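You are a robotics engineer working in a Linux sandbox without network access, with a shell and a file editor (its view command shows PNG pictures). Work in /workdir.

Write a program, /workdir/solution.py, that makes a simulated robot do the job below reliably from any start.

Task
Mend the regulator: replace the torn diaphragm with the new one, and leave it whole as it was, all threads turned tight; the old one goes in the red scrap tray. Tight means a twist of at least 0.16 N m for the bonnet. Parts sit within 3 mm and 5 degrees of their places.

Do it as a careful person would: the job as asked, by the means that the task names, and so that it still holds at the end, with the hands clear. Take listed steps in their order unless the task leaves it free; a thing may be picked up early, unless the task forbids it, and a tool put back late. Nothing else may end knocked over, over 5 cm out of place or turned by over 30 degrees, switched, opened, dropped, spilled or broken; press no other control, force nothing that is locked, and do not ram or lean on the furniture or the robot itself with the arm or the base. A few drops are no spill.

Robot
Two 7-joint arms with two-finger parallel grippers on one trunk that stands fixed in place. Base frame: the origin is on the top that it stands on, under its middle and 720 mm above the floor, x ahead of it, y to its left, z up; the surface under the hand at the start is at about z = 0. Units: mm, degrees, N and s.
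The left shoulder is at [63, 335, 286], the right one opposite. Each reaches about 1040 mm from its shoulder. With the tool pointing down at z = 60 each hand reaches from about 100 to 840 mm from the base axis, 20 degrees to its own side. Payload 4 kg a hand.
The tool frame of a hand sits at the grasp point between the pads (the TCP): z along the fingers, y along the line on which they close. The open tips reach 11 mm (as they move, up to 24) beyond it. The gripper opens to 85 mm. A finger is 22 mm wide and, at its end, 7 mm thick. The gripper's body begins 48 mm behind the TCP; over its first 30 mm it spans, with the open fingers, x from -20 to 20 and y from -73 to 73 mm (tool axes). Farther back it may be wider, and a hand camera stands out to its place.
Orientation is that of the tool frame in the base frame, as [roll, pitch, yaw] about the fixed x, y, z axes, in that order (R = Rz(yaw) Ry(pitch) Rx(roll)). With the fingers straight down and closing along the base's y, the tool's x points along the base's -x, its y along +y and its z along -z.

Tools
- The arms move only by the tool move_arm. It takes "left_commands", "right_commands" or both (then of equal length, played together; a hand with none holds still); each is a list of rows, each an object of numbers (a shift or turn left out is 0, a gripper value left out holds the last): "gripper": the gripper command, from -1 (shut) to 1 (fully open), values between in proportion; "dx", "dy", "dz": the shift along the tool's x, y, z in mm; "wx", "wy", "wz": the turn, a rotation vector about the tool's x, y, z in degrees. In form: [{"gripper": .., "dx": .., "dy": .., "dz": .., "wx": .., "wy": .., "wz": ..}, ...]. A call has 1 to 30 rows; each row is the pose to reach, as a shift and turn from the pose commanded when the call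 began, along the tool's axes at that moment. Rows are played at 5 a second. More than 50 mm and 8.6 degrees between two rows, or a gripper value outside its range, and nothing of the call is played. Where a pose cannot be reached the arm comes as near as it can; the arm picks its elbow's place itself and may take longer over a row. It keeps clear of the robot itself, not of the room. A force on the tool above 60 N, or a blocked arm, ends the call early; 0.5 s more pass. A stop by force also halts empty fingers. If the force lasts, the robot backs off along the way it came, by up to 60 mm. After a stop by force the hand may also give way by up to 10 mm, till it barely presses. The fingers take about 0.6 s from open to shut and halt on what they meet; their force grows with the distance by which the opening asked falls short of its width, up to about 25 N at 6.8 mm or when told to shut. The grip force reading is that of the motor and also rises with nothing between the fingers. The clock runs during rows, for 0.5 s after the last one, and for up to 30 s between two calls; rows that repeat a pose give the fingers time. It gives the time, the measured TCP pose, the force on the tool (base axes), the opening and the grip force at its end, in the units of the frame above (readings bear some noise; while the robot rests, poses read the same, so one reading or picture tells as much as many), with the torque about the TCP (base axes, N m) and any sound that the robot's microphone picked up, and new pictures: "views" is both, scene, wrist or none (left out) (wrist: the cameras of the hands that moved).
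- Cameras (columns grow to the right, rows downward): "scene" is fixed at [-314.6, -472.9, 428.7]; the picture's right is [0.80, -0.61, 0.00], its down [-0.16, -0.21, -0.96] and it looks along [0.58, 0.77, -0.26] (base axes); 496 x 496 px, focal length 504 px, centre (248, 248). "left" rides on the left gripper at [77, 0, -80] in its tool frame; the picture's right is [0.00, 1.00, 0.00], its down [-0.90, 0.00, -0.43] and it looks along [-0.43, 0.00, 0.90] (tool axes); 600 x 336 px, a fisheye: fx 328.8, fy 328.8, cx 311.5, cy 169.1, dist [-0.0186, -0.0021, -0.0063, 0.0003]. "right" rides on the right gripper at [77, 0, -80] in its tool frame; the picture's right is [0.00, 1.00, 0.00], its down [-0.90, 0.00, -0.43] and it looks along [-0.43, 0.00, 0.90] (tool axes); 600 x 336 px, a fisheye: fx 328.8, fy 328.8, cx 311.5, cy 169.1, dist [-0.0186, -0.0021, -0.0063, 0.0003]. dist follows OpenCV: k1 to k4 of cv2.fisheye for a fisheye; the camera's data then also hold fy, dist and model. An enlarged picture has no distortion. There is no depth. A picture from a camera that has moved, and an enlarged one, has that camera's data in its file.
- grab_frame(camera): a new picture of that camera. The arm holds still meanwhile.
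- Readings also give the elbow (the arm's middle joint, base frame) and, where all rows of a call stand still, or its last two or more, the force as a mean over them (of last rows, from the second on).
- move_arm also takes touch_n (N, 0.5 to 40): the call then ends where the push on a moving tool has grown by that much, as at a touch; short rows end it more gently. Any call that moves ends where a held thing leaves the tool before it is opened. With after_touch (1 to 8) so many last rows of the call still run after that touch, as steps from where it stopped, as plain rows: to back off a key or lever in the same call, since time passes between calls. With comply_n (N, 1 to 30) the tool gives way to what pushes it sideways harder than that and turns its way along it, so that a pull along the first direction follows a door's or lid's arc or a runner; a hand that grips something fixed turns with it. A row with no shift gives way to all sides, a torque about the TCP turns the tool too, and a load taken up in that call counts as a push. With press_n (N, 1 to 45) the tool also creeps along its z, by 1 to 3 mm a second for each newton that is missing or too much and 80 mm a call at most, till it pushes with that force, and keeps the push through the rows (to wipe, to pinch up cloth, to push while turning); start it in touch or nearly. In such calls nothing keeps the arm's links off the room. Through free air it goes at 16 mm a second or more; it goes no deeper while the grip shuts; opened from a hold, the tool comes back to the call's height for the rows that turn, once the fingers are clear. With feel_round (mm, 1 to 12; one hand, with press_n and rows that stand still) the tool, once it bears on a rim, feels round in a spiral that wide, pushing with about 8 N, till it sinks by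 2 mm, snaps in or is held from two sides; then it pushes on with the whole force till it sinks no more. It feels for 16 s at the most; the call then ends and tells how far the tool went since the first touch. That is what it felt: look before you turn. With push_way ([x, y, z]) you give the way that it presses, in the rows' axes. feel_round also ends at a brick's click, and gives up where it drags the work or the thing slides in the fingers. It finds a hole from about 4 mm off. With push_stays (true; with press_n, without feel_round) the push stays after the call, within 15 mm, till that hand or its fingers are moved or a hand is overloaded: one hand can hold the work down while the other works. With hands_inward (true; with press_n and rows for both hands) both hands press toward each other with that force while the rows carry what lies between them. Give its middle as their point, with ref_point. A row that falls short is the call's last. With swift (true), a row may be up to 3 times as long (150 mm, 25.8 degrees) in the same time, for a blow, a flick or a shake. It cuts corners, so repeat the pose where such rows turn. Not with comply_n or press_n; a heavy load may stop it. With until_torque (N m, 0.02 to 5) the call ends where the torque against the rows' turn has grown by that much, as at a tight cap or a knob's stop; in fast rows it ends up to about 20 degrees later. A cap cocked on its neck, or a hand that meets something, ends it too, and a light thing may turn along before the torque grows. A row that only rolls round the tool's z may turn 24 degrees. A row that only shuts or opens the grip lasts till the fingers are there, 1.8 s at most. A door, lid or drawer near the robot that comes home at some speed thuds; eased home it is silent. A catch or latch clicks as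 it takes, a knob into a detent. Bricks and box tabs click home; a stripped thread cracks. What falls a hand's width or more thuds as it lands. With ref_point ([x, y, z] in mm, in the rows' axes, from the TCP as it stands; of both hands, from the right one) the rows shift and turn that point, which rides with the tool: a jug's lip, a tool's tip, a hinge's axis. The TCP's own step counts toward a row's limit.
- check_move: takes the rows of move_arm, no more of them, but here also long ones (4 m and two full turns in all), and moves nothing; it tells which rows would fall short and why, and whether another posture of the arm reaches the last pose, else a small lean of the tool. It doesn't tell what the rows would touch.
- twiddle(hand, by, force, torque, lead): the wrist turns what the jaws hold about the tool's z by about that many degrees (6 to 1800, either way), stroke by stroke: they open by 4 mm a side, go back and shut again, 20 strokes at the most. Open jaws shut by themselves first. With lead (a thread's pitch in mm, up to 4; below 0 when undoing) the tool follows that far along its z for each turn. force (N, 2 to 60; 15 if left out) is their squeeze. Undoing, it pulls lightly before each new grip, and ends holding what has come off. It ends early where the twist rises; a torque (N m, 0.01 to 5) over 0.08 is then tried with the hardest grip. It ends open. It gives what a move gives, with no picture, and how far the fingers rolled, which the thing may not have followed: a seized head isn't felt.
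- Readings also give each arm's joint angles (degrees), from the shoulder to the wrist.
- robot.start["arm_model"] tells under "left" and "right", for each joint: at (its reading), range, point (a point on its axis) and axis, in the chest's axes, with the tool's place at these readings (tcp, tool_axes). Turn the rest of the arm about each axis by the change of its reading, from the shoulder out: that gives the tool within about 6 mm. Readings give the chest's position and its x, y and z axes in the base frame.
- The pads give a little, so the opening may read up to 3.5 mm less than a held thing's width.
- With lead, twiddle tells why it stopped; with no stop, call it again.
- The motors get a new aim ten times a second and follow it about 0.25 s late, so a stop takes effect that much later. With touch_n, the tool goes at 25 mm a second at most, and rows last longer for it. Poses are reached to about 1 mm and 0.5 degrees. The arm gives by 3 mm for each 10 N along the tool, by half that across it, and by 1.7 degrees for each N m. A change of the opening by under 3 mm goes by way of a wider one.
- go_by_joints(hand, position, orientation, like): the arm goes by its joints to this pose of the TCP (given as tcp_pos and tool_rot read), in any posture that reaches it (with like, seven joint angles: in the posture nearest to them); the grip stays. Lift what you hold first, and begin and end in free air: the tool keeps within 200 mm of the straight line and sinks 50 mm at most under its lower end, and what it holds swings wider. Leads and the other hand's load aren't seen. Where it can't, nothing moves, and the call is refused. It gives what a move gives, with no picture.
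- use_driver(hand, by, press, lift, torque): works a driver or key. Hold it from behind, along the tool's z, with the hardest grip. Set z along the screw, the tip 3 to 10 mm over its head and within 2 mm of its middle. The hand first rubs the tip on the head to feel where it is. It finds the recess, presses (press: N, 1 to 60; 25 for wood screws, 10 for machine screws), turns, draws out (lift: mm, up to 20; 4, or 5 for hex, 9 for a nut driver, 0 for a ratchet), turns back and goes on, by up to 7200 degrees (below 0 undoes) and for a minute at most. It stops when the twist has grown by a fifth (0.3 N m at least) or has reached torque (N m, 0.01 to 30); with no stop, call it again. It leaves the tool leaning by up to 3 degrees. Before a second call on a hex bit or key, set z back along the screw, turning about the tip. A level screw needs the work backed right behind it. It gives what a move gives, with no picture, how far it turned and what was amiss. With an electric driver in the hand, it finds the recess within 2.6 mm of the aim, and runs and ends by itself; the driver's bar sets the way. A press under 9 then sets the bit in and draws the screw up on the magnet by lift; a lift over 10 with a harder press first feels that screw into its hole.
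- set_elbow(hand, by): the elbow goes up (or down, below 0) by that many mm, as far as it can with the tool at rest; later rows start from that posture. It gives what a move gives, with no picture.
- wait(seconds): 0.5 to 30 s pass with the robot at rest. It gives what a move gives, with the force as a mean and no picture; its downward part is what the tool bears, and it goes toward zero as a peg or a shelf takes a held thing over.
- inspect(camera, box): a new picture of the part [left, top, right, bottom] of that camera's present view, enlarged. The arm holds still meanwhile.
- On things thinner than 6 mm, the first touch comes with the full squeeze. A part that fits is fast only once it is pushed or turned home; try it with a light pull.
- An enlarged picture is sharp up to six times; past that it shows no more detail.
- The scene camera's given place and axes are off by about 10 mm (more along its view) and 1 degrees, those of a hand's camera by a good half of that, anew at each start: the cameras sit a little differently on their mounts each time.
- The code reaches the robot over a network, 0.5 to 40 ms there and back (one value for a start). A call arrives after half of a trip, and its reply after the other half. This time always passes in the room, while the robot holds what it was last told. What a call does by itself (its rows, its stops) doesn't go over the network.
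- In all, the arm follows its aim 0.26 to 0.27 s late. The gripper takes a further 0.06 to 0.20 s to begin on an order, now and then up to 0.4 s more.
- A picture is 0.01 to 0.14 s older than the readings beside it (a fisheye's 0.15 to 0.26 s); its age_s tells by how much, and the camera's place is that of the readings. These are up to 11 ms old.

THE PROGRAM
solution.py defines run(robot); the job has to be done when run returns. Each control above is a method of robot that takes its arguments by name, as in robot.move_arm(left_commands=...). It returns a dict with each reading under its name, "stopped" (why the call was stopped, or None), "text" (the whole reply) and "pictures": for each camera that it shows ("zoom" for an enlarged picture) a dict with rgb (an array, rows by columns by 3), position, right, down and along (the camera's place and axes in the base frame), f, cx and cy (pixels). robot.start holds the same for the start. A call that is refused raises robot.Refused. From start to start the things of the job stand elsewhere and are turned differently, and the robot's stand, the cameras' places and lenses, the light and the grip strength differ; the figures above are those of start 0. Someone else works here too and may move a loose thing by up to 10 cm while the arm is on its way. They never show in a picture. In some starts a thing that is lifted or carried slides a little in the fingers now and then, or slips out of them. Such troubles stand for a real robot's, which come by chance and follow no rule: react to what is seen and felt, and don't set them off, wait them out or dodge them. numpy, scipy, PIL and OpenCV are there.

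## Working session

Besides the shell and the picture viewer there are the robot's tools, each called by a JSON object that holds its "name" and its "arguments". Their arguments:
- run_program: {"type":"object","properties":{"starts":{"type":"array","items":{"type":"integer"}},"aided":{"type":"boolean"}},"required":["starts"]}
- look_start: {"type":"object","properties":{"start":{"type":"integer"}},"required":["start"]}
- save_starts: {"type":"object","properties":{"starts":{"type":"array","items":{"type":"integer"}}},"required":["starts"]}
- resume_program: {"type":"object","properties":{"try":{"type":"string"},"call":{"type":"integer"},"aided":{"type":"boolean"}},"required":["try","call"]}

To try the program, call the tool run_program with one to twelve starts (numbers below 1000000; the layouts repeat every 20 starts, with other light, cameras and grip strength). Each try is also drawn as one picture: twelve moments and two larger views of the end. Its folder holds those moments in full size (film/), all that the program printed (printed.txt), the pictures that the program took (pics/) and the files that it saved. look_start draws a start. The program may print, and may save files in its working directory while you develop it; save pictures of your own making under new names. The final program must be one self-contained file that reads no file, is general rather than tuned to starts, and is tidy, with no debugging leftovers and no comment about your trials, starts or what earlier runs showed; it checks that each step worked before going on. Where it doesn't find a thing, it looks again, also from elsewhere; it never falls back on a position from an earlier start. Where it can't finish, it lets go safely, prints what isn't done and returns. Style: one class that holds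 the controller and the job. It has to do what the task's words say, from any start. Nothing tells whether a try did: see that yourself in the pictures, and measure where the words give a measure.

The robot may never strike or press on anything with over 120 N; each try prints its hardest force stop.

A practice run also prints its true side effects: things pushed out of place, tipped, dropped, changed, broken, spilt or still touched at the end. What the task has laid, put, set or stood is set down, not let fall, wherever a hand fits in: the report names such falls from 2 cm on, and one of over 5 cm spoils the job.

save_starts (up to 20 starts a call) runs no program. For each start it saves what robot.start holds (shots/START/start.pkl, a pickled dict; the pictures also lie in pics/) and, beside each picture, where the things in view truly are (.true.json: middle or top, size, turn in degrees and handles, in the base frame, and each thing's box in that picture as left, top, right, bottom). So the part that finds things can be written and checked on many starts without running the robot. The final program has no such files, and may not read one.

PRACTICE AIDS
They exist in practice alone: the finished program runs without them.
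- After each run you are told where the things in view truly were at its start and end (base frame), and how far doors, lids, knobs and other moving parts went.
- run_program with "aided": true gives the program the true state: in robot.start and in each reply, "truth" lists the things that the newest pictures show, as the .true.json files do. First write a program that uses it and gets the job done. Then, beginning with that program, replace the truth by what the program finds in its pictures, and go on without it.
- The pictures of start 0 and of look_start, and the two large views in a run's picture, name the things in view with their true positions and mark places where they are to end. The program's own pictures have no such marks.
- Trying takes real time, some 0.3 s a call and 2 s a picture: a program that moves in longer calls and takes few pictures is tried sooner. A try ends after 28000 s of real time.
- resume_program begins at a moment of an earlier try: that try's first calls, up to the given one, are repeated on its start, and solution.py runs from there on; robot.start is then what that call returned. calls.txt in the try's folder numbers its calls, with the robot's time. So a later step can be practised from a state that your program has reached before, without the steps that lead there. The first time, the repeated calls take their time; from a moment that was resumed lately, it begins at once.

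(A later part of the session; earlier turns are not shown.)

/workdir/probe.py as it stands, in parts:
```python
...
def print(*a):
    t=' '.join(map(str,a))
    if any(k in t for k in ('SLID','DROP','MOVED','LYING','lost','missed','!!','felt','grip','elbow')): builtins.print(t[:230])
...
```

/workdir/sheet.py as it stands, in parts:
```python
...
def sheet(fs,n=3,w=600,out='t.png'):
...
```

{"name": "run_program", "arguments": {"starts": [130,131,132,133,134,135,136,137,138,139]}}

```text
start 130: the program ran to its end; ended at 611 s after 494 calls; force stops 0; side effects: none; picture: runs/045_start130/film.png
truly, at the start (base frame, mm): diaphragm middle [360.0, 121.0, 11.0], turned 158.0 degrees; bonnet middle [295.0, 115.0, 88.0], turned -90.0 degrees; red scrap tray top [320.0, 280.0, 4.0], turned -90.0 degrees; regulator leaflet middle [573.0, 79.0, 133.0], turned -91.0 degrees; dust cap middle [595.0, 650.0, 355.0], turned 0.0 degrees; pulse sensor middle [230.0, -180.0, 28.0], turned -90.0 degrees; scrap tray middle [320.0, 280.0, 12.0], turned -90.0 degrees; yellow hose plug middle [144.0, 482.0, 8.0], turned -90.0 degrees; yellow hose plug middle [144.0, 538.0, 8.0], turned -90.0 degrees; gas meter middle [660.0, 635.0, 220.0], turned 0.0 degrees; green hose plug middle [144.0, 590.0, 8.0], turned -90.0 degrees
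truly, at the end (base frame, mm): diaphragm middle [295.0, 114.0, 69.0], turned -170.0 degrees; bonnet middle [295.0, 115.0, 88.0], turned 54.0 degrees; torn diaphragm middle [323.0, 282.0, 15.0], turned -76.0 degrees; red scrap tray top [320.0, 280.0, 4.0], turned -90.0 degrees; dust cap middle [595.0, 650.0, 355.0], turned 0.0 degrees; regulator leaflet middle [573.0, 79.0, 133.0], turned -91.0 degrees; pulse sensor middle [230.0, -180.0, 28.0], turned -90.0 degrees
The bonnet was tightened with 0.25 N m.
The regulator is mended.

start 131: the program ran to its end; ended at 558 s after 456 calls; force stops 0; side effects: none; picture: runs/045_start131/film.png
truly, at the start (base frame, mm): diaphragm middle [149.0, -49.0, 11.0], turned -156.0 degrees; bonnet middle [295.0, 115.0, 88.0], turned -90.0 degrees; red scrap tray top [320.0, 280.0, 4.0], turned -90.0 degrees; dust cap middle [595.0, 650.0, 355.0], turned 0.0 degrees; gas meter middle [660.0, 635.0, 220.0], turned 0.0 degrees; dust cap middle [725.0, 650.0, 355.0], turned 0.0 degrees; regulator leaflet middle [581.0, 161.0, 133.0], turned -95.0 degrees; pulse sensor middle [230.0, -180.0, 28.0], turned -90.0 degrees
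truly, at the end (base frame, mm): diaphragm middle [295.0, 114.0, 69.0], turned -122.0 degrees; bonnet middle [295.0, 115.0, 88.0], turned 41.0 degrees; torn diaphragm middle [321.0, 282.0, 15.0], turned -70.0 degrees; red scrap tray top [320.0, 280.0, 4.0], turned -90.0 degrees; dust cap middle [595.0, 650.0, 355.0], turned 0.0 degrees; pulse sensor middle [230.0, -180.0, 28.0], turned -90.0 degrees; regulator leaflet middle [581.0, 161.0, 133.0], turned -95.0 degrees
The bonnet was tightened with 0.24 N m.
The regulator is mended.

start 132: the program ran to its end; ended at 703 s after 559 calls; force stops 0; side effects: none; picture: runs/045_start132/film.png
truly, at the start (base frame, mm): diaphragm middle [192.0, 71.0, 11.0], turned -163.0 degrees; bonnet middle [295.0, 65.0, 88.0], turned -90.0 degrees; red scrap tray top [320.0, 230.0, 4.0], turned -90.0 degrees; regulator leaflet middle [565.0, 9.0, 133.0], turned -75.0 degrees; dust cap middle [595.0, 600.0, 355.0], turned 0.0 degrees; scrap tray middle [320.0, 230.0, 12.0], turned -90.0 degrees; yellow hose plug middle [144.0, 432.0, 8.0], turned -90.0 degrees; pulse sensor middle [230.0, -230.0, 28.0], turned -90.0 degrees
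truly, at the end (base frame, mm): diaphragm middle [294.0, 64.0, 69.0], turned -160.0 degrees; bonnet middle [295.0, 65.0, 88.0], turned -63.0 degrees; torn diaphragm middle [320.0, 231.0, 15.0], turned -99.0 degrees; red scrap tray top [320.0, 230.0, 4.0], turned -90.0 degrees; dust cap middle [595.0, 600.0, 355.0], turned 0.0 degrees; regulator leaflet middle [565.0, 9.0, 133.0], turned -75.0 degrees; scrap tray middle [320.0, 230.0, 12.0], turned -90.0 degrees; pulse sensor middle [230.0, -230.0, 28.0], turned -90.0 degrees
The bonnet slipped out of the fingers.
The bonnet is sought anew.
The bonnet was tightened with 0.29 N m.
The regulator is mended.

start 133: the program ran to its end; ended at 524 s after 410 calls; force stops 0; side effects: none; picture: runs/045_start133/film.png
truly, at the start (base frame, mm): diaphragm middle [395.0, -246.0, 11.0], turned 105.0 degrees; bonnet middle [295.0, 65.0, 88.0], turned -90.0 degrees; red scrap tray top [320.0, 230.0, 4.0], turned -90.0 degrees; regulator leaflet middle [560.0, 133.0, 133.0], turned -79.0 degrees; scrap tray middle [320.0, 230.0, 12.0], turned -90.0 degrees; pulse sensor middle [230.0, -230.0, 28.0], turned -90.0 degrees; dust cap middle [595.0, 600.0, 355.0], turned 0.0 degrees; turbine meter leaflet middle [584.0, -450.0, 133.0], turned -90.0 degrees
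truly, at the end (base frame, mm): diaphragm middle [295.0, 64.0, 69.0], turned 135.0 degrees; bonnet middle [295.0, 65.0, 88.0], turned 9.0 degrees; torn diaphragm middle [321.0, 232.0, 15.0], turned -99.0 degrees; red scrap tray top [320.0, 230.0, 4.0], turned -90.0 degrees; dust cap middle [595.0, 600.0, 355.0], turned 0.0 degrees; regulator leaflet middle [560.0, 133.0, 133.0], turned -79.0 degrees; scrap tray middle [320.0, 230.0, 12.0], turned -90.0 degrees; pulse sensor middle [230.0, -230.0, 28.0], turned -90.0 degrees
The bonnet was tightened with 0.28 N m.
The regulator is mended.

start 134: the program ran to its end; ended at 511 s after 412 calls; force stops 0; side effects: none; picture: runs/045_start134/film.png
truly, at the start (base frame, mm): diaphragm middle [111.0, 61.0, 11.0], turned -9.0 degrees; bonnet middle [295.0, 65.0, 88.0], turned -90.0 degrees; red scrap tray top [320.0, 230.0, 4.0], turned -90.0 degrees; dust cap middle [595.0, 600.0, 355.0], turned 0.0 degrees; gas meter middle [660.0, 585.0, 220.0], turned 0.0 degrees; regulator leaflet middle [540.0, -2.0, 133.0], turned -96.0 degrees; scrap tray middle [320.0, 230.0, 12.0], turned -90.0 degrees; pulse sensor middle [230.0, -230.0, 28.0], turned -90.0 degrees
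truly, at the end (base frame, mm): diaphragm middle [295.0, 65.0, 69.0], turned -2.0 degrees; bonnet middle [295.0, 65.0, 88.0], turned 35.0 degrees; torn diaphragm middle [321.0, 232.0, 15.0], turned -84.0 degrees; red scrap tray top [320.0, 230.0, 4.0], turned -90.0 degrees; dust cap middle [595.0, 600.0, 355.0], turned 0.0 degrees; regulator leaflet middle [540.0, -2.0, 133.0], turned -96.0 degrees; scrap tray middle [320.0, 230.0, 12.0], turned -90.0 degrees; pulse sensor middle [230.0, -230.0, 28.0], turned -90.0 degrees
The bonnet was tightened with 0.29 N m.
The regulator is mended.

start 135: the program ran to its end; ended at 510 s after 412 calls; force stops 0; side effects: none; picture: runs/045_start135/film.png
truly, at the start (base frame, mm): diaphragm middle [98.0, -25.0, 11.0], turned -173.0 degrees; bonnet middle [295.0, 65.0, 88.0], turned -90.0 degrees; red scrap tray top [320.0, 230.0, 4.0], turned -90.0 degrees; dust cap middle [595.0, 600.0, 355.0], turned 0.0 degrees; regulator leaflet middle [599.0, 45.0, 133.0], turned -90.0 degrees; pulse sensor middle [230.0, -230.0, 28.0], turned -90.0 degrees; gas meter middle [660.0, 585.0, 220.0], turned 0.0 degrees; scrap tray middle [320.0, 230.0, 12.0], turned -90.0 degrees
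truly, at the end (base frame, mm): diaphragm middle [295.0, 64.0, 69.0], turned -106.0 degrees; bonnet middle [295.0, 65.0, 88.0], turned 35.0 degrees; torn diaphragm middle [320.0, 232.0, 15.0], turned -99.0 degrees; red scrap tray top [320.0, 230.0, 4.0], turned -90.0 degrees; dust cap middle [595.0, 600.0, 355.0], turned 0.0 degrees; regulator leaflet middle [599.0, 45.0, 133.0], turned -90.0 degrees; scrap tray middle [320.0, 230.0, 12.0], turned -90.0 degrees; pulse sensor middle [230.0, -230.0, 28.0], turned -90.0 degrees
The bonnet was tightened with 0.29 N m.
The regulator is mended.

start 136: the program ran to its end; ended at 552 s after 440 calls; force stops 0; side effects: none; picture: runs/045_start136/film.png
truly, at the start (base frame, mm): diaphragm middle [291.0, -139.0, 11.0], turned -115.0 degrees; bonnet middle [295.0, 65.0, 88.0], turned -90.0 degrees; red scrap tray top [320.0, 230.0, 4.0], turned -90.0 degrees; regulator leaflet middle [542.0, 57.0, 133.0], turned -85.0 degrees; pulse sensor middle [230.0, -230.0, 28.0], turned -90.0 degrees; scrap tray middle [320.0, 230.0, 12.0], turned -90.0 degrees; dust cap middle [595.0, 600.0, 355.0], turned 0.0 degrees; turbine meter leaflet middle [584.0, -450.0, 133.0], turned -90.0 degrees
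truly, at the end (base frame, mm): diaphragm middle [295.0, 65.0, 69.0], turned -95.0 degrees; bonnet middle [295.0, 65.0, 88.0], turned 52.0 degrees; torn diaphragm middle [320.0, 233.0, 15.0], turned -69.0 degrees; red scrap tray top [320.0, 230.0, 4.0], turned -90.0 degrees; dust cap middle [595.0, 600.0, 355.0], turned 0.0 degrees; regulator leaflet middle [542.0, 57.0, 133.0], turned -85.0 degrees; scrap tray middle [320.0, 230.0, 12.0], turned -90.0 degrees; pulse sensor middle [230.0, -230.0, 28.0], turned -90.0 degrees
The bonnet was tightened with 0.28 N m.
The regulator is mended.

start 137: the program ran to its end; ended at 523 s after 425 calls; force stops 0; side effects: none; picture: runs/045_start137/film.png
truly, at the start (base frame, mm): diaphragm middle [182.0, -43.0, 11.0], turned -74.0 degrees; bonnet middle [295.0, 65.0, 88.0], turned -90.0 degrees; red scrap tray top [320.0, 230.0, 4.0], turned -90.0 degrees; regulator leaflet middle [569.0, 10.0, 133.0], turned -94.0 degrees; scrap tray middle [320.0, 230.0, 12.0], turned -90.0 degrees; dust cap middle [595.0, 600.0, 355.0], turned 0.0 degrees; pulse sensor middle [230.0, -230.0, 28.0], turned -90.0 degrees; yellow hose plug middle [144.0, 432.0, 8.0], turned -90.0 degrees
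truly, at the end (base frame, mm): diaphragm middle [295.0, 65.0, 69.0], turned -95.0 degrees; bonnet middle [295.0, 65.0, 88.0], turned 34.0 degrees; torn diaphragm middle [321.0, 232.0, 15.0], turned -99.0 degrees; red scrap tray top [320.0, 230.0, 4.0], turned -90.0 degrees; dust cap middle [595.0, 600.0, 355.0], turned 0.0 degrees; regulator leaflet middle [569.0, 10.0, 133.0], turned -94.0 degrees; scrap tray middle [320.0, 230.0, 12.0], turned -90.0 degrees; pulse sensor middle [230.0, -230.0, 28.0], turned -90.0 degrees
The bonnet was tightened with 0.29 N m.
The regulator is mended.

start 138: the program ran to its end; ended at 599 s after 494 calls; force stops 0; side effects: none; picture: runs/045_start138/film.png
truly, at the start (base frame, mm): diaphragm middle [301.0, 75.0, 11.0], turned 74.0 degrees; bonnet middle [295.0, 165.0, 88.0], turned -90.0 degrees; red scrap tray top [320.0, 330.0, 4.0], turned -90.0 degrees; dust cap middle [595.0, 700.0, 355.0], turned 0.0 degrees; regulator leaflet middle [550.0, 202.0, 133.0], turned -97.0 degrees; gas meter middle [660.0, 685.0, 220.0], turned 0.0 degrees; pulse sensor middle [230.0, -130.0, 28.0], turned -90.0 degrees; dust cap middle [725.0, 700.0, 355.0], turned 0.0 degrees; scrap tray middle [320.0, 330.0, 12.0], turned -90.0 degrees
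truly, at the end (base frame, mm): diaphragm middle [295.0, 165.0, 69.0], turned 98.0 degrees; bonnet middle [295.0, 165.0, 88.0], turned 22.0 degrees; torn diaphragm middle [321.0, 332.0, 15.0], turned -71.0 degrees; red scrap tray top [320.0, 330.0, 4.0], turned -90.0 degrees; dust cap middle [595.0, 700.0, 355.0], turned 0.0 degrees; pulse sensor middle [230.0, -130.0, 28.0], turned -90.0 degrees; regulator leaflet middle [550.0, 202.0, 133.0], turned -97.0 degrees
The bonnet was tightened with 0.28 N m.
The regulator is mended.

start 139: the program ran to its end; ended at 509 s after 408 calls; force stops 0; side effects: none; picture: runs/045_start139/film.png
truly, at the start (base frame, mm): diaphragm middle [335.0, 110.0, 11.0], turned -96.0 degrees; bonnet middle [245.0, 65.0, 88.0], turned -90.0 degrees; red scrap tray top [270.0, 230.0, 4.0], turned -90.0 degrees; dust cap middle [545.0, 600.0, 355.0], turned 0.0 degrees; gas meter middle [610.0, 585.0, 220.0], turned 0.0 degrees; dust cap middle [675.0, 600.0, 355.0], turned 0.0 degrees; regulator leaflet middle [536.0, 72.0, 133.0], turned -93.0 degrees; pulse sensor middle [180.0, -230.0, 28.0], turned -90.0 degrees; scrap tray middle [270.0, 230.0, 12.0], turned -90.0 degrees
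truly, at the end (base frame, mm): diaphragm middle [245.0, 65.0, 69.0], turned -89.0 degrees; bonnet middle [245.0, 65.0, 88.0], turned 35.0 degrees; torn diaphragm middle [272.0, 232.0, 15.0], turned -101.0 degrees; red scrap tray top [270.0, 231.0, 4.0], turned -90.0 degrees; dust cap middle [545.0, 600.0, 355.0], turned 0.0 degrees; regulator leaflet middle [536.0, 72.0, 133.0], turned -93.0 degrees; scrap tray middle [270.0, 231.0, 12.0], turned -90.0 degrees; dust cap middle [675.0, 600.0, 355.0], turned 0.0 degrees; gas meter middle [610.0, 585.0, 220.0], turned 0.0 degrees; pulse sensor middle [180.0, -230.0, 28.0], turned -90.0 degrees
The bonnet was tightened with 0.29 N m.
The regulator is mended.
```

```bash
cd /workdir && ls runs/045_start130 runs/045_start130/film && ls runs/045_start130/pics | tail -40 && cat pick_pics.py && cat sheet.py && tail -60 runs/045_start130/calls.txt | cut -c1-150 | head -20
```

```text
runs/045_start130:
calls.txt
film
film.png
pics
printed.txt
solution.py

runs/045_start130/film:
00_0s.png
01_26s.png
02_60s.png
03_83s.png
04_105s.png
05_151s.png
06_188s.png
07_260s.png
08_325s.png
09_402s.png
10_554s.png
11_611s.png
346_zoom.json
346_zoom.png
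348_zoom.json
348_zoom.png
352_zoom.json
352_zoom.png
355_zoom.json
355_zoom.png
358_zoom.json
358_zoom.png
371_zoom.json
371_zoom.png
378_zoom.json
378_zoom.png
387_zoom.json
387_zoom.png
390_zoom.json
390_zoom.png
393_zoom.json
393_zoom.png
396_zoom.json
396_zoom.png
399_zoom.json
399_zoom.png
411_zoom.json
411_zoom.png
521_zoom.json
521_zoom.png
523_zoom.json
523_zoom.png
528_right.json
528_right.png
532_right.json
532_right.png
535_right.json
535_right.png
539_right.json
539_right.png
542_right.json
542_right.png
import sys,re,glob
run=sys.argv[1]; files=[f for f in sorted(glob.glob(f'runs/{run}/pics/*.png'),key=lambda f:int(f.split('/')[-1].split('_')[0])) if not f.split('/')[-1].startswith('000')]
print(' '.join(files[int(k)-1] for k in sys.argv[2:]))
import cv2,glob,numpy as np,sys,os
def sheet(fs,n=3,w=600,out='t.png'):
    ims=[]
    for f in fs:
        im=cv2.imread(f); s=w/max(im.shape[:2]); im=cv2.resize(im,None,fx=s,fy=s,interpolation=cv2.INTER_AREA if s<1 else cv2.INTER_CUBIC)
        cv2.putText(im,'/'.join(f.split('/')[-3:])[:-4].replace('/pics',''),(3,16),0,0.55,(0,255,255),1); ims.append(im)
    rows=[]
    for i in range(0,len(ims),n):
        r=ims[i:i+n]; H=max(x.shape[0] for x in r); c=np.zeros((H,w*n,3),np.uint8)
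        for k,x in enumerate(r): c[:x.shape[0],k*w:k*w+x.shape[1]]=x
        rows.append(c)
    cv2.imwrite(out,np.vstack(rows))
if __name__=='__main__':
    sheet(sys.argv[3:],int(sys.argv[1]),int(sys.argv[2]))
435 547.7 s move_arm
436 549.2 s move_arm
437 550.2 s move_arm
438 551.2 s wait
439 552.2 s wait
440 553.2 s wait
441 554.2 s move_arm
442 555.2 s wait
443 556.3 s wait
444 557.3 s wait
445 558.2 s move_arm
446 559.3 s wait
447 560.3 s wait
448 561.3 s wait
449 563.1 s move_arm
450 564.1 s wait
451 565.1 s wait
452 566.1 s wait
453 567.1 s move_arm
454 568.1 s wait
```

View /workdir/runs/045_start132/film.png

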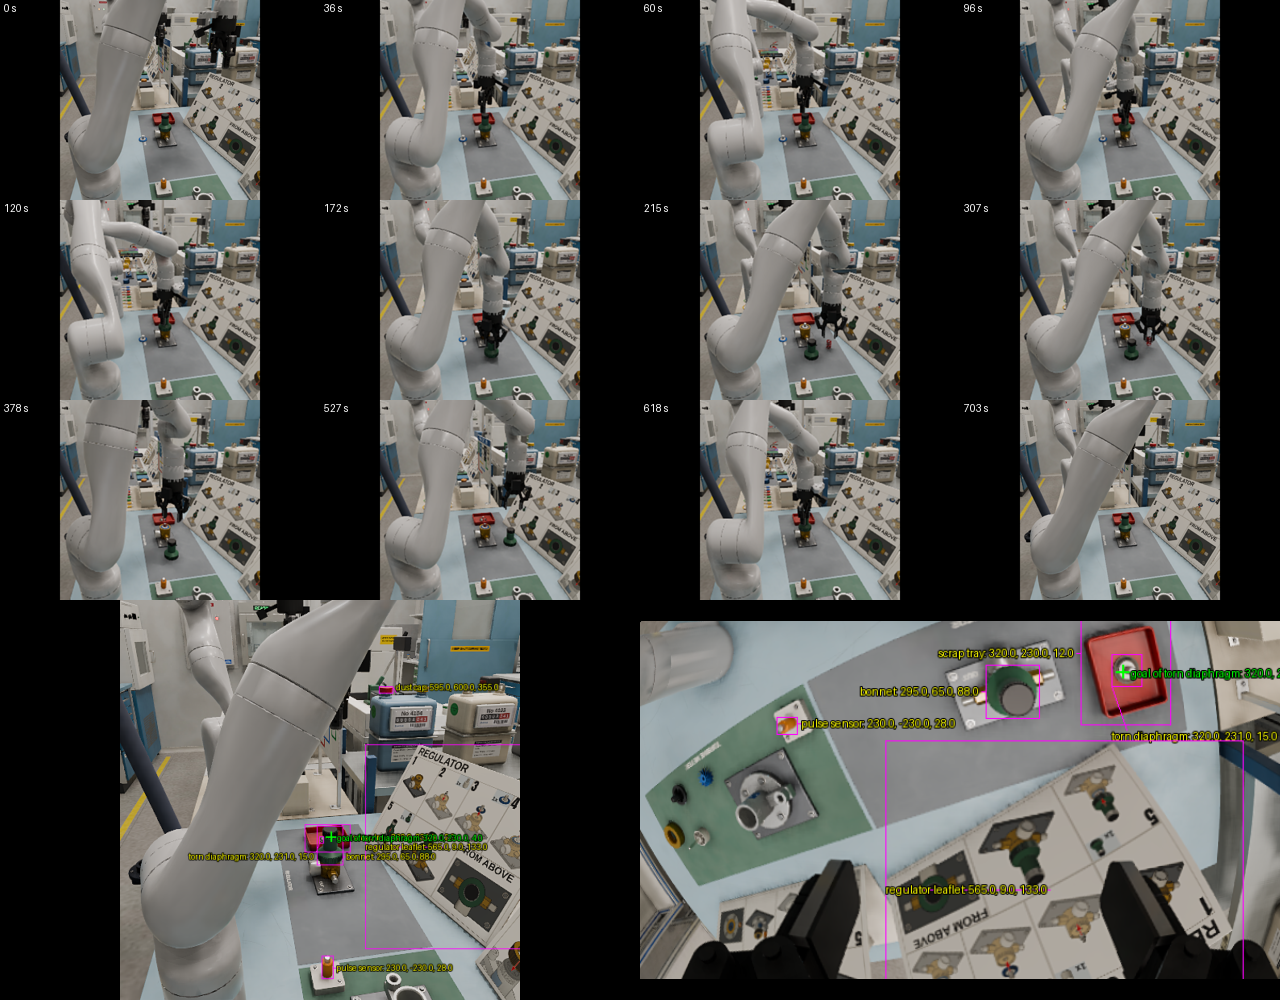

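```bash
cd /workdir && cat > seatpics.py <<'E'
import sys,glob,cv2,numpy as np
from sheet import sheet
fs=[]
for d in sorted(glob.glob(f'runs/{sys.argv[1]}_start*')):
    zs=sorted(glob.glob(d+'/pics/*_zoom.png'),key=lambda f:int(f.split('/')[-1].split('_')[0]))
    best=None
    for f in zs:
        im=np.log(cv2.resize(cv2.imread(f),(120,120),interpolation=cv2.INTER_AREA).astype(float)+10)
        b,g,r=im[...,0],im[...,1],im[...,2]
        c=np.s_[25:95,25:95]
        red=((r-g>0.5)&(abs(g-b)<0.3))[c].mean(); blue=(b-r>0.5)[c].mean(); green=((g-r>0.25)&(g-b>0.05))[c].mean()
        if red>0.03 and blue>0.02 and green<0.1: best=f
    fs.append(best); print(best)
sheet([f for f in fs if f],5,300,'t.png')
last=[sorted(glob.glob(d+'/pics/*_right.png'),key=lambda f:int(f.split('/')[-1].split('_')[0]))[-4] for d in sorted(glob.glob(f'runs/{sys.argv[1]}_start*'))]
sheet(last,3,500,'t2.png')
E
python3 seatpics.py 045; cat runs/045_start13*/printed.txt | sort | uniq -c
```

```text
runs/045_start130/pics/371_zoom.png
runs/045_start131/pics/329_zoom.png
runs/045_start132/pics/470_zoom.png
runs/045_start133/pics/314_zoom.png
runs/045_start134/pics/299_zoom.png
runs/045_start135/pics/323_zoom.png
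runs/045_start136/pics/331_zoom.png
runs/045_start137/pics/328_zoom.png
runs/045_start138/pics/389_zoom.png
runs/045_start139/pics/311_zoom.png
      1 The bonnet is sought anew.
      1 The bonnet slipped out of the fingers.
      1 The bonnet was tightened with 0.24 N m.
      1 The bonnet was tightened with 0.25 N m.
      3 The bonnet was tightened with 0.28 N m.
      5 The bonnet was tightened with 0.29 N m.
     10 The regulator is mended.
```

View /workdir/t.png

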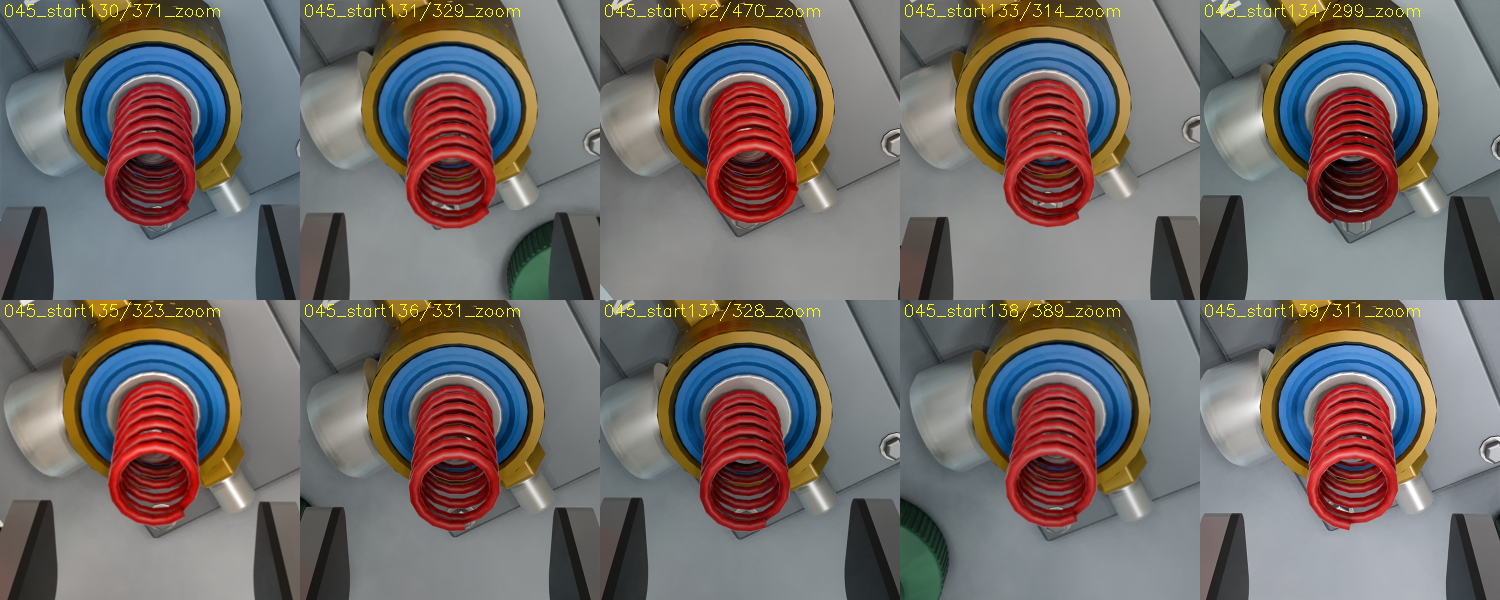

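View /workdir/t2.png

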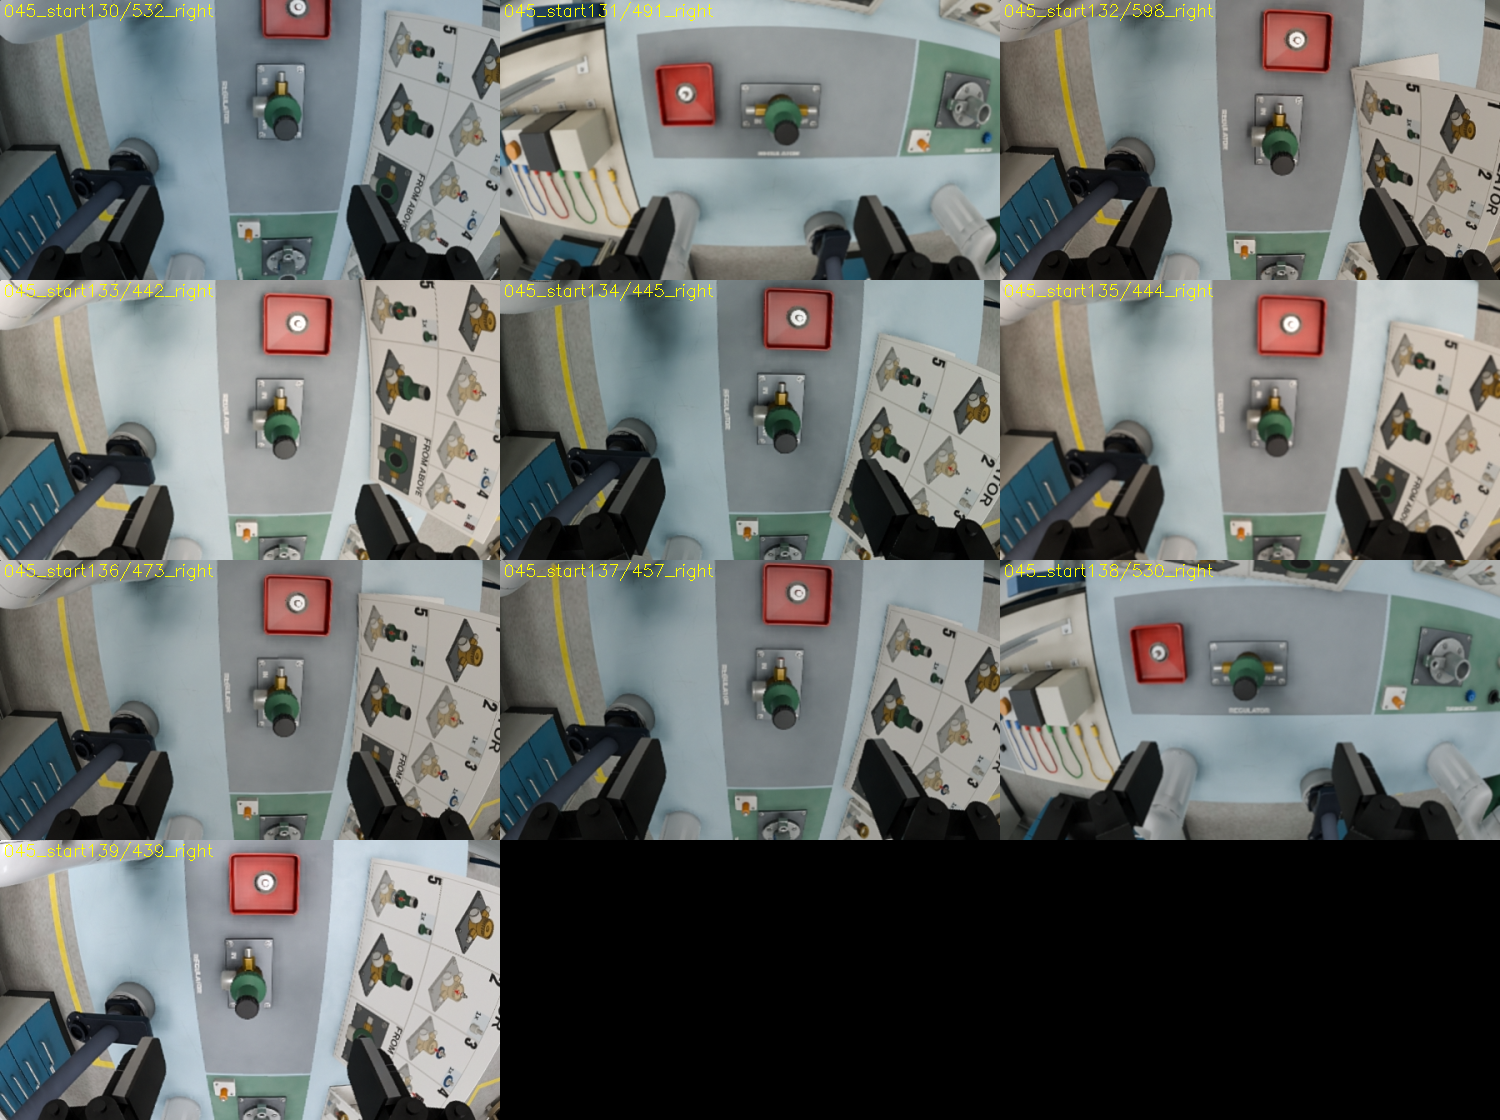

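{"name": "run_program", "arguments": {"starts": [140,141,142,143,144,145,146,147,148,149]}}

```text
start 140: the program ran to its end; ended at 555 s after 441 calls; force stops 0; side effects: none; picture: runs/046_start140/film.png
truly, at the start (base frame, mm): diaphragm middle [77.0, 70.0, 11.0], turned -137.0 degrees; bonnet middle [295.0, 65.0, 88.0], turned -90.0 degrees; red scrap tray top [320.0, 230.0, 4.0], turned -90.0 degrees; dust cap middle [595.0, 600.0, 355.0], turned 0.0 degrees; gas meter middle [660.0, 585.0, 220.0], turned 0.0 degrees; dust cap middle [725.0, 600.0, 355.0], turned 0.0 degrees; regulator leaflet middle [593.0, 140.0, 133.0], turned -92.0 degrees; scrap tray middle [320.0, 230.0, 12.0], turned -90.0 degrees; pulse sensor middle [230.0, -230.0, 28.0], turned -90.0 degrees
truly, at the end (base frame, mm): bonnet middle [295.0, 65.0, 88.0], turned 51.0 degrees; torn diaphragm middle [321.0, 232.0, 15.0], turned -84.0 degrees; red scrap tray top [320.0, 230.0, 4.0], turned -90.0 degrees; dust cap middle [595.0, 600.0, 355.0], turned 0.0 degrees; scrap tray middle [320.0, 230.0, 12.0], turned -90.0 degrees; regulator leaflet middle [593.0, 140.0, 133.0], turned -92.0 degrees; pulse sensor middle [230.0, -230.0, 28.0], turned -90.0 degrees
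The bonnet was tightened with 0.29 N m.
The regulator is mended.

start 141: the program ran to its end; ended at 515 s after 418 calls; force stops 0; side effects: none; picture: runs/046_start141/film.png
truly, at the start (base frame, mm): diaphragm middle [363.0, 86.0, 11.0], turned 114.0 degrees; bonnet middle [295.0, 65.0, 88.0], turned -90.0 degrees; red scrap tray top [320.0, 230.0, 4.0], turned -90.0 degrees; dust cap middle [595.0, 600.0, 355.0], turned 0.0 degrees; regulator leaflet middle [566.0, 82.0, 133.0], turned -89.0 degrees; gas meter middle [660.0, 585.0, 220.0], turned 0.0 degrees; scrap tray middle [320.0, 230.0, 12.0], turned -90.0 degrees; dust cap middle [725.0, 600.0, 355.0], turned 0.0 degrees; pulse sensor middle [230.0, -230.0, 28.0], turned -90.0 degrees
truly, at the end (base frame, mm): diaphragm middle [295.0, 64.0, 69.0], turned 150.0 degrees; bonnet middle [295.0, 65.0, 88.0], turned 33.0 degrees; torn diaphragm middle [320.0, 232.0, 15.0], turned -55.0 degrees; red scrap tray top [320.0, 230.0, 4.0], turned -90.0 degrees; dust cap middle [595.0, 600.0, 355.0], turned 0.0 degrees; regulator leaflet middle [566.0, 82.0, 133.0], turned -89.0 degrees; scrap tray middle [320.0, 230.0, 12.0], turned -90.0 degrees; pulse sensor middle [230.0, -230.0, 28.0], turned -90.0 degrees
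The bonnet was tightened with 0.28 N m.
The regulator is mended.

start 142: the program ran to its end; ended at 499 s after 407 calls; force stops 0; side effects: none; picture: runs/046_start142/film.png
truly, at the start (base frame, mm): diaphragm middle [208.0, 169.0, 11.0], turned 81.0 degrees; bonnet middle [215.0, 55.0, 88.0], turned 180.0 degrees; red scrap tray top [380.0, 30.0, 4.0], turned -180.0 degrees; regulator leaflet middle [155.0, -163.0, 133.0], turned -180.0 degrees; yellow hose middle [610.0, 307.0, 4.0]; scrap tray middle [380.0, 30.0, 12.0], turned -180.0 degrees; yellow hose plug middle [582.0, 206.0, 8.0], turned -180.0 degrees; yellow hose plug middle [638.0, 206.0, 8.0], turned 180.0 degrees; green hose middle [718.0, 307.0, 4.0]
truly, at the end (base frame, mm): diaphragm middle [214.0, 55.0, 69.0], turned 61.0 degrees; bonnet middle [215.0, 55.0, 88.0], turned -53.0 degrees; torn diaphragm middle [380.0, 32.0, 15.0], turned 130.0 degrees; red scrap tray top [380.0, 30.0, 4.0], turned 180.0 degrees; regulator leaflet middle [155.0, -163.0, 133.0], turned -180.0 degrees; scrap tray middle [380.0, 30.0, 12.0], turned 180.0 degrees
The bonnet was tightened with 0.28 N m.
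The regulator is mended.

start 143: the program ran to its end; ended at 511 s after 412 calls; force stops 0; side effects: none; picture: runs/046_start143/film.png
truly, at the start (base frame, mm): diaphragm middle [224.0, 46.0, 11.0], turned -174.0 degrees; bonnet middle [295.0, 115.0, 88.0], turned -90.0 degrees; red scrap tray top [320.0, 280.0, 4.0], turned -90.0 degrees; gas meter middle [660.0, 635.0, 220.0], turned 0.0 degrees; dust cap middle [725.0, 650.0, 355.0], turned 0.0 degrees; regulator leaflet middle [540.0, 197.0, 133.0], turned -94.0 degrees; scrap tray middle [320.0, 280.0, 12.0], turned -90.0 degrees; pulse sensor middle [230.0, -180.0, 28.0], turned -90.0 degrees; yellow hose plug middle [144.0, 482.0, 8.0], turned -90.0 degrees
truly, at the end (base frame, mm): diaphragm middle [295.0, 115.0, 69.0], turned 166.0 degrees; bonnet middle [295.0, 115.0, 88.0], turned 21.0 degrees; torn diaphragm middle [319.0, 281.0, 15.0], turned -100.0 degrees; red scrap tray top [320.0, 279.0, 4.0], turned -90.0 degrees; pulse sensor middle [230.0, -180.0, 28.0], turned -90.0 degrees; regulator leaflet middle [540.0, 197.0, 133.0], turned -94.0 degrees
The bonnet was tightened with 0.28 N m.
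The regulator is mended.

start 144: the program ran to its end; ended at 583 s after 504 calls; force stops 0; side effects: none; picture: runs/046_start144/film.png
truly, at the start (base frame, mm): diaphragm middle [87.0, -29.0, 11.0], turned 158.0 degrees; bonnet middle [245.0, 165.0, 88.0], turned -90.0 degrees; red scrap tray top [270.0, 330.0, 4.0], turned -90.0 degrees; dust cap middle [545.0, 700.0, 355.0], turned 0.0 degrees; gas meter middle [610.0, 685.0, 220.0], turned 0.0 degrees; dust cap middle [675.0, 700.0, 355.0], turned 0.0 degrees; regulator leaflet middle [538.0, 181.0, 133.0], turned -90.0 degrees; pulse sensor middle [180.0, -130.0, 28.0], turned -90.0 degrees; scrap tray middle [270.0, 330.0, 12.0], turned -90.0 degrees
truly, at the end (base frame, mm): bonnet middle [245.0, 165.0, 88.0], turned 28.0 degrees; torn diaphragm middle [270.0, 332.0, 15.0], turned -72.0 degrees; red scrap tray top [270.0, 330.0, 4.0], turned -90.0 degrees; dust cap middle [545.0, 700.0, 355.0], turned 0.0 degrees; pulse sensor middle [180.0, -130.0, 28.0], turned -90.0 degrees; regulator leaflet middle [538.0, 181.0, 133.0], turned -90.0 degrees
The new diaphragm is sought anew.
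The bonnet was tightened with 0.28 N m.
The regulator is mended.

start 145: the program ran to its end; ended at 549 s after 445 calls; force stops 0; side effects: none; picture: runs/046_start145/film.png
truly, at the start (base frame, mm): diaphragm middle [160.0, -12.0, 11.0], turned -180.0 degrees; bonnet middle [295.0, 65.0, 88.0], turned -90.0 degrees; red scrap tray top [320.0, 230.0, 4.0], turned -90.0 degrees; dust cap middle [595.0, 600.0, 355.0], turned 0.0 degrees; gas meter middle [660.0, 585.0, 220.0], turned 0.0 degrees; dust cap middle [725.0, 600.0, 355.0], turned 0.0 degrees; regulator leaflet middle [553.0, 111.0, 133.0], turned -74.0 degrees; scrap tray middle [320.0, 230.0, 12.0], turned -90.0 degrees; pulse sensor middle [230.0, -230.0, 28.0], turned -90.0 degrees
truly, at the end (base frame, mm): diaphragm middle [296.0, 65.0, 69.0], turned -163.0 degrees; bonnet middle [295.0, 65.0, 88.0], turned 47.0 degrees; torn diaphragm middle [321.0, 232.0, 15.0], turned -99.0 degrees; red scrap tray top [320.0, 230.0, 4.0], turned -90.0 degrees; dust cap middle [595.0, 600.0, 355.0], turned 0.0 degrees; regulator leaflet middle [553.0, 111.0, 133.0], turned -74.0 degrees; scrap tray middle [320.0, 230.0, 12.0], turned -90.0 degrees; pulse sensor middle [230.0, -230.0, 28.0], turned -90.0 degrees
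The bonnet was tightened with 0.28 N m.
The regulator is mended.

start 146: the program ran to its end; ended at 513 s after 418 calls; force stops 0; side effects: none; picture: runs/046_start146/film.png
truly, at the start (base frame, mm): diaphragm middle [181.0, 10.0, 11.0], turned 87.0 degrees; bonnet middle [295.0, 65.0, 88.0], turned -90.0 degrees; red scrap tray top [320.0, 230.0, 4.0], turned -90.0 degrees; regulator leaflet middle [547.0, 43.0, 133.0], turned -74.0 degrees; scrap tray middle [320.0, 230.0, 12.0], turned -90.0 degrees; pulse sensor middle [230.0, -230.0, 28.0], turned -90.0 degrees; dust cap middle [595.0, 600.0, 355.0], turned 0.0 degrees; yellow hose plug middle [144.0, 432.0, 8.0], turned -90.0 degrees
truly, at the end (base frame, mm): diaphragm middle [294.0, 65.0, 69.0], turned 61.0 degrees; bonnet middle [295.0, 65.0, 88.0], turned 34.0 degrees; torn diaphragm middle [320.0, 232.0, 15.0], turned -69.0 degrees; red scrap tray top [320.0, 230.0, 4.0], turned -90.0 degrees; dust cap middle [595.0, 600.0, 355.0], turned 0.0 degrees; regulator leaflet middle [547.0, 43.0, 133.0], turned -74.0 degrees; scrap tray middle [320.0, 230.0, 12.0], turned -90.0 degrees; pulse sensor middle [230.0, -230.0, 28.0], turned -90.0 degrees
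The bonnet was tightened with 0.29 N m.
The regulator is mended.

start 147: the program ran to its end; ended at 516 s after 423 calls; force stops 0; side effects: none; picture: runs/046_start147/film.png
truly, at the start (base frame, mm): diaphragm middle [233.0, -138.0, 11.0], turned -175.0 degrees; bonnet middle [295.0, 65.0, 88.0], turned -90.0 degrees; red scrap tray top [320.0, 230.0, 4.0], turned -90.0 degrees; dust cap middle [595.0, 600.0, 355.0], turned 0.0 degrees; gas meter middle [660.0, 585.0, 220.0], turned 0.0 degrees; regulator leaflet middle [611.0, 29.0, 133.0], turned -93.0 degrees; pulse sensor middle [230.0, -230.0, 28.0], turned -90.0 degrees; dust cap middle [725.0, 600.0, 355.0], turned 0.0 degrees; scrap tray middle [320.0, 230.0, 12.0], turned -90.0 degrees
truly, at the end (base frame, mm): diaphragm middle [295.0, 64.0, 69.0], turned -165.0 degrees; bonnet middle [295.0, 65.0, 88.0], turned 33.0 degrees; torn diaphragm middle [321.0, 232.0, 15.0], turned -84.0 degrees; red scrap tray top [320.0, 230.0, 4.0], turned -90.0 degrees; dust cap middle [595.0, 600.0, 355.0], turned 0.0 degrees; regulator leaflet middle [611.0, 29.0, 133.0], turned -93.0 degrees; scrap tray middle [320.0, 230.0, 12.0], turned -90.0 degrees; pulse sensor middle [230.0, -230.0, 28.0], turned -90.0 degrees
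The bonnet was tightened with 0.29 N m.
The regulator is mended.

start 148: the program ran to its end; ended at 662 s after 519 calls; force stops 0; side effects: none; picture: runs/046_start148/film.png
truly, at the start (base frame, mm): diaphragm middle [79.0, -19.0, 11.0], turned 89.0 degrees; bonnet middle [245.0, 115.0, 88.0], turned -90.0 degrees; red scrap tray top [270.0, 280.0, 4.0], turned -90.0 degrees; dust cap middle [545.0, 650.0, 355.0], turned 0.0 degrees; dust cap middle [675.0, 650.0, 355.0], turned 0.0 degrees; regulator leaflet middle [481.0, 189.0, 133.0], turned -82.0 degrees; gas meter middle [610.0, 635.0, 220.0], turned 0.0 degrees; scrap tray middle [270.0, 280.0, 12.0], turned -90.0 degrees; pulse sensor middle [180.0, -180.0, 28.0], turned -90.0 degrees
truly, at the end (base frame, mm): diaphragm middle [245.0, 115.0, 69.0], turned 146.0 degrees; bonnet middle [245.0, 115.0, 88.0], turned 135.0 degrees; torn diaphragm middle [271.0, 281.0, 15.0], turned -71.0 degrees; red scrap tray top [271.0, 281.0, 4.0], turned -90.0 degrees; dust cap middle [545.0, 650.0, 355.0], turned 0.0 degrees; regulator leaflet middle [481.0, 189.0, 133.0], turned -82.0 degrees; pulse sensor middle [180.0, -180.0, 28.0], turned -90.0 degrees; dust cap middle [675.0, 650.0, 355.0], turned 0.0 degrees
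The bonnet slipped out of the fingers.
The bonnet is sought anew.
The bonnet was tightened with 0.28 N m.
The regulator is mended.

start 149: the program ran to its end; ended at 743 s after 582 calls; force stops 0; side effects: none; picture: runs/046_start149/film.png
truly, at the start (base frame, mm): diaphragm middle [288.0, -121.0, 11.0], turned -61.0 degrees; bonnet middle [245.0, 65.0, 88.0], turned -90.0 degrees; red scrap tray top [270.0, 230.0, 4.0], turned -90.0 degrees; regulator leaflet middle [482.0, 97.0, 133.0], turned -80.0 degrees; scrap tray middle [270.0, 230.0, 12.0], turned -90.0 degrees; dust cap middle [545.0, 600.0, 355.0], turned 0.0 degrees; pulse sensor middle [180.0, -230.0, 28.0], turned -90.0 degrees; turbine meter leaflet middle [534.0, -450.0, 133.0], turned -90.0 degrees; gas meter middle [610.0, 585.0, 220.0], turned 0.0 degrees
truly, at the end (base frame, mm): diaphragm middle [245.0, 64.0, 69.0], turned -9.0 degrees; bonnet middle [245.0, 65.0, 88.0], turned 58.0 degrees; torn diaphragm middle [270.0, 232.0, 15.0], turned -100.0 degrees; red scrap tray top [270.0, 230.0, 4.0], turned -90.0 degrees; dust cap middle [545.0, 600.0, 355.0], turned 0.0 degrees; regulator leaflet middle [482.0, 97.0, 133.0], turned -80.0 degrees; dust cap middle [675.0, 600.0, 355.0], turned 0.0 degrees; scrap tray middle [270.0, 230.0, 12.0], turned -90.0 degrees; gas meter middle [610.0, 585.0, 220.0], turned 0.0 degrees; pulse sensor middle [180.0, -230.0, 28.0], turned -90.0 degrees
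The bonnet slipped out of the fingers.
The bonnet is sought anew.
The bonnet slipped out of the fingers.
The bonnet is sought anew.
The bonnet was tightened with 0.27 N m.
The regulator is mended.
```

```bash
cd /workdir && python3 seatpics.py 046; cmp solution.py runs/046_start149/solution.py && cmp solution.py runs/045_start130/solution.py && echo same; cat runs/046_start14[489]/printed.txt; grep -n -i "fell\|fall\|drop\|thud" runs/04[56]_start*/{printed,calls}.txt | head
```

```text
runs/046_start140/pics/318_zoom.png
runs/046_start141/pics/341_zoom.png
runs/046_start142/pics/320_zoom.png
runs/046_start143/pics/315_zoom.png
runs/046_start144/pics/406_zoom.png
runs/046_start145/pics/327_zoom.png
runs/046_start146/pics/318_zoom.png
runs/046_start147/pics/327_zoom.png
runs/046_start148/pics/425_zoom.png
runs/046_start149/pics/485_zoom.png
same
The new diaphragm is sought anew.
The bonnet was tightened with 0.28 N m.
The regulator is mended.
The bonnet slipped out of the fingers.
The bonnet is sought anew.
The bonnet was tightened with 0.28 N m.
The regulator is mended.
The bonnet slipped out of the fingers.
The bonnet is sought anew.
The bonnet slipped out of the fingers.
The bonnet is sought anew.
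The bonnet was tightened with 0.27 N m.
The regulator is mended.
```

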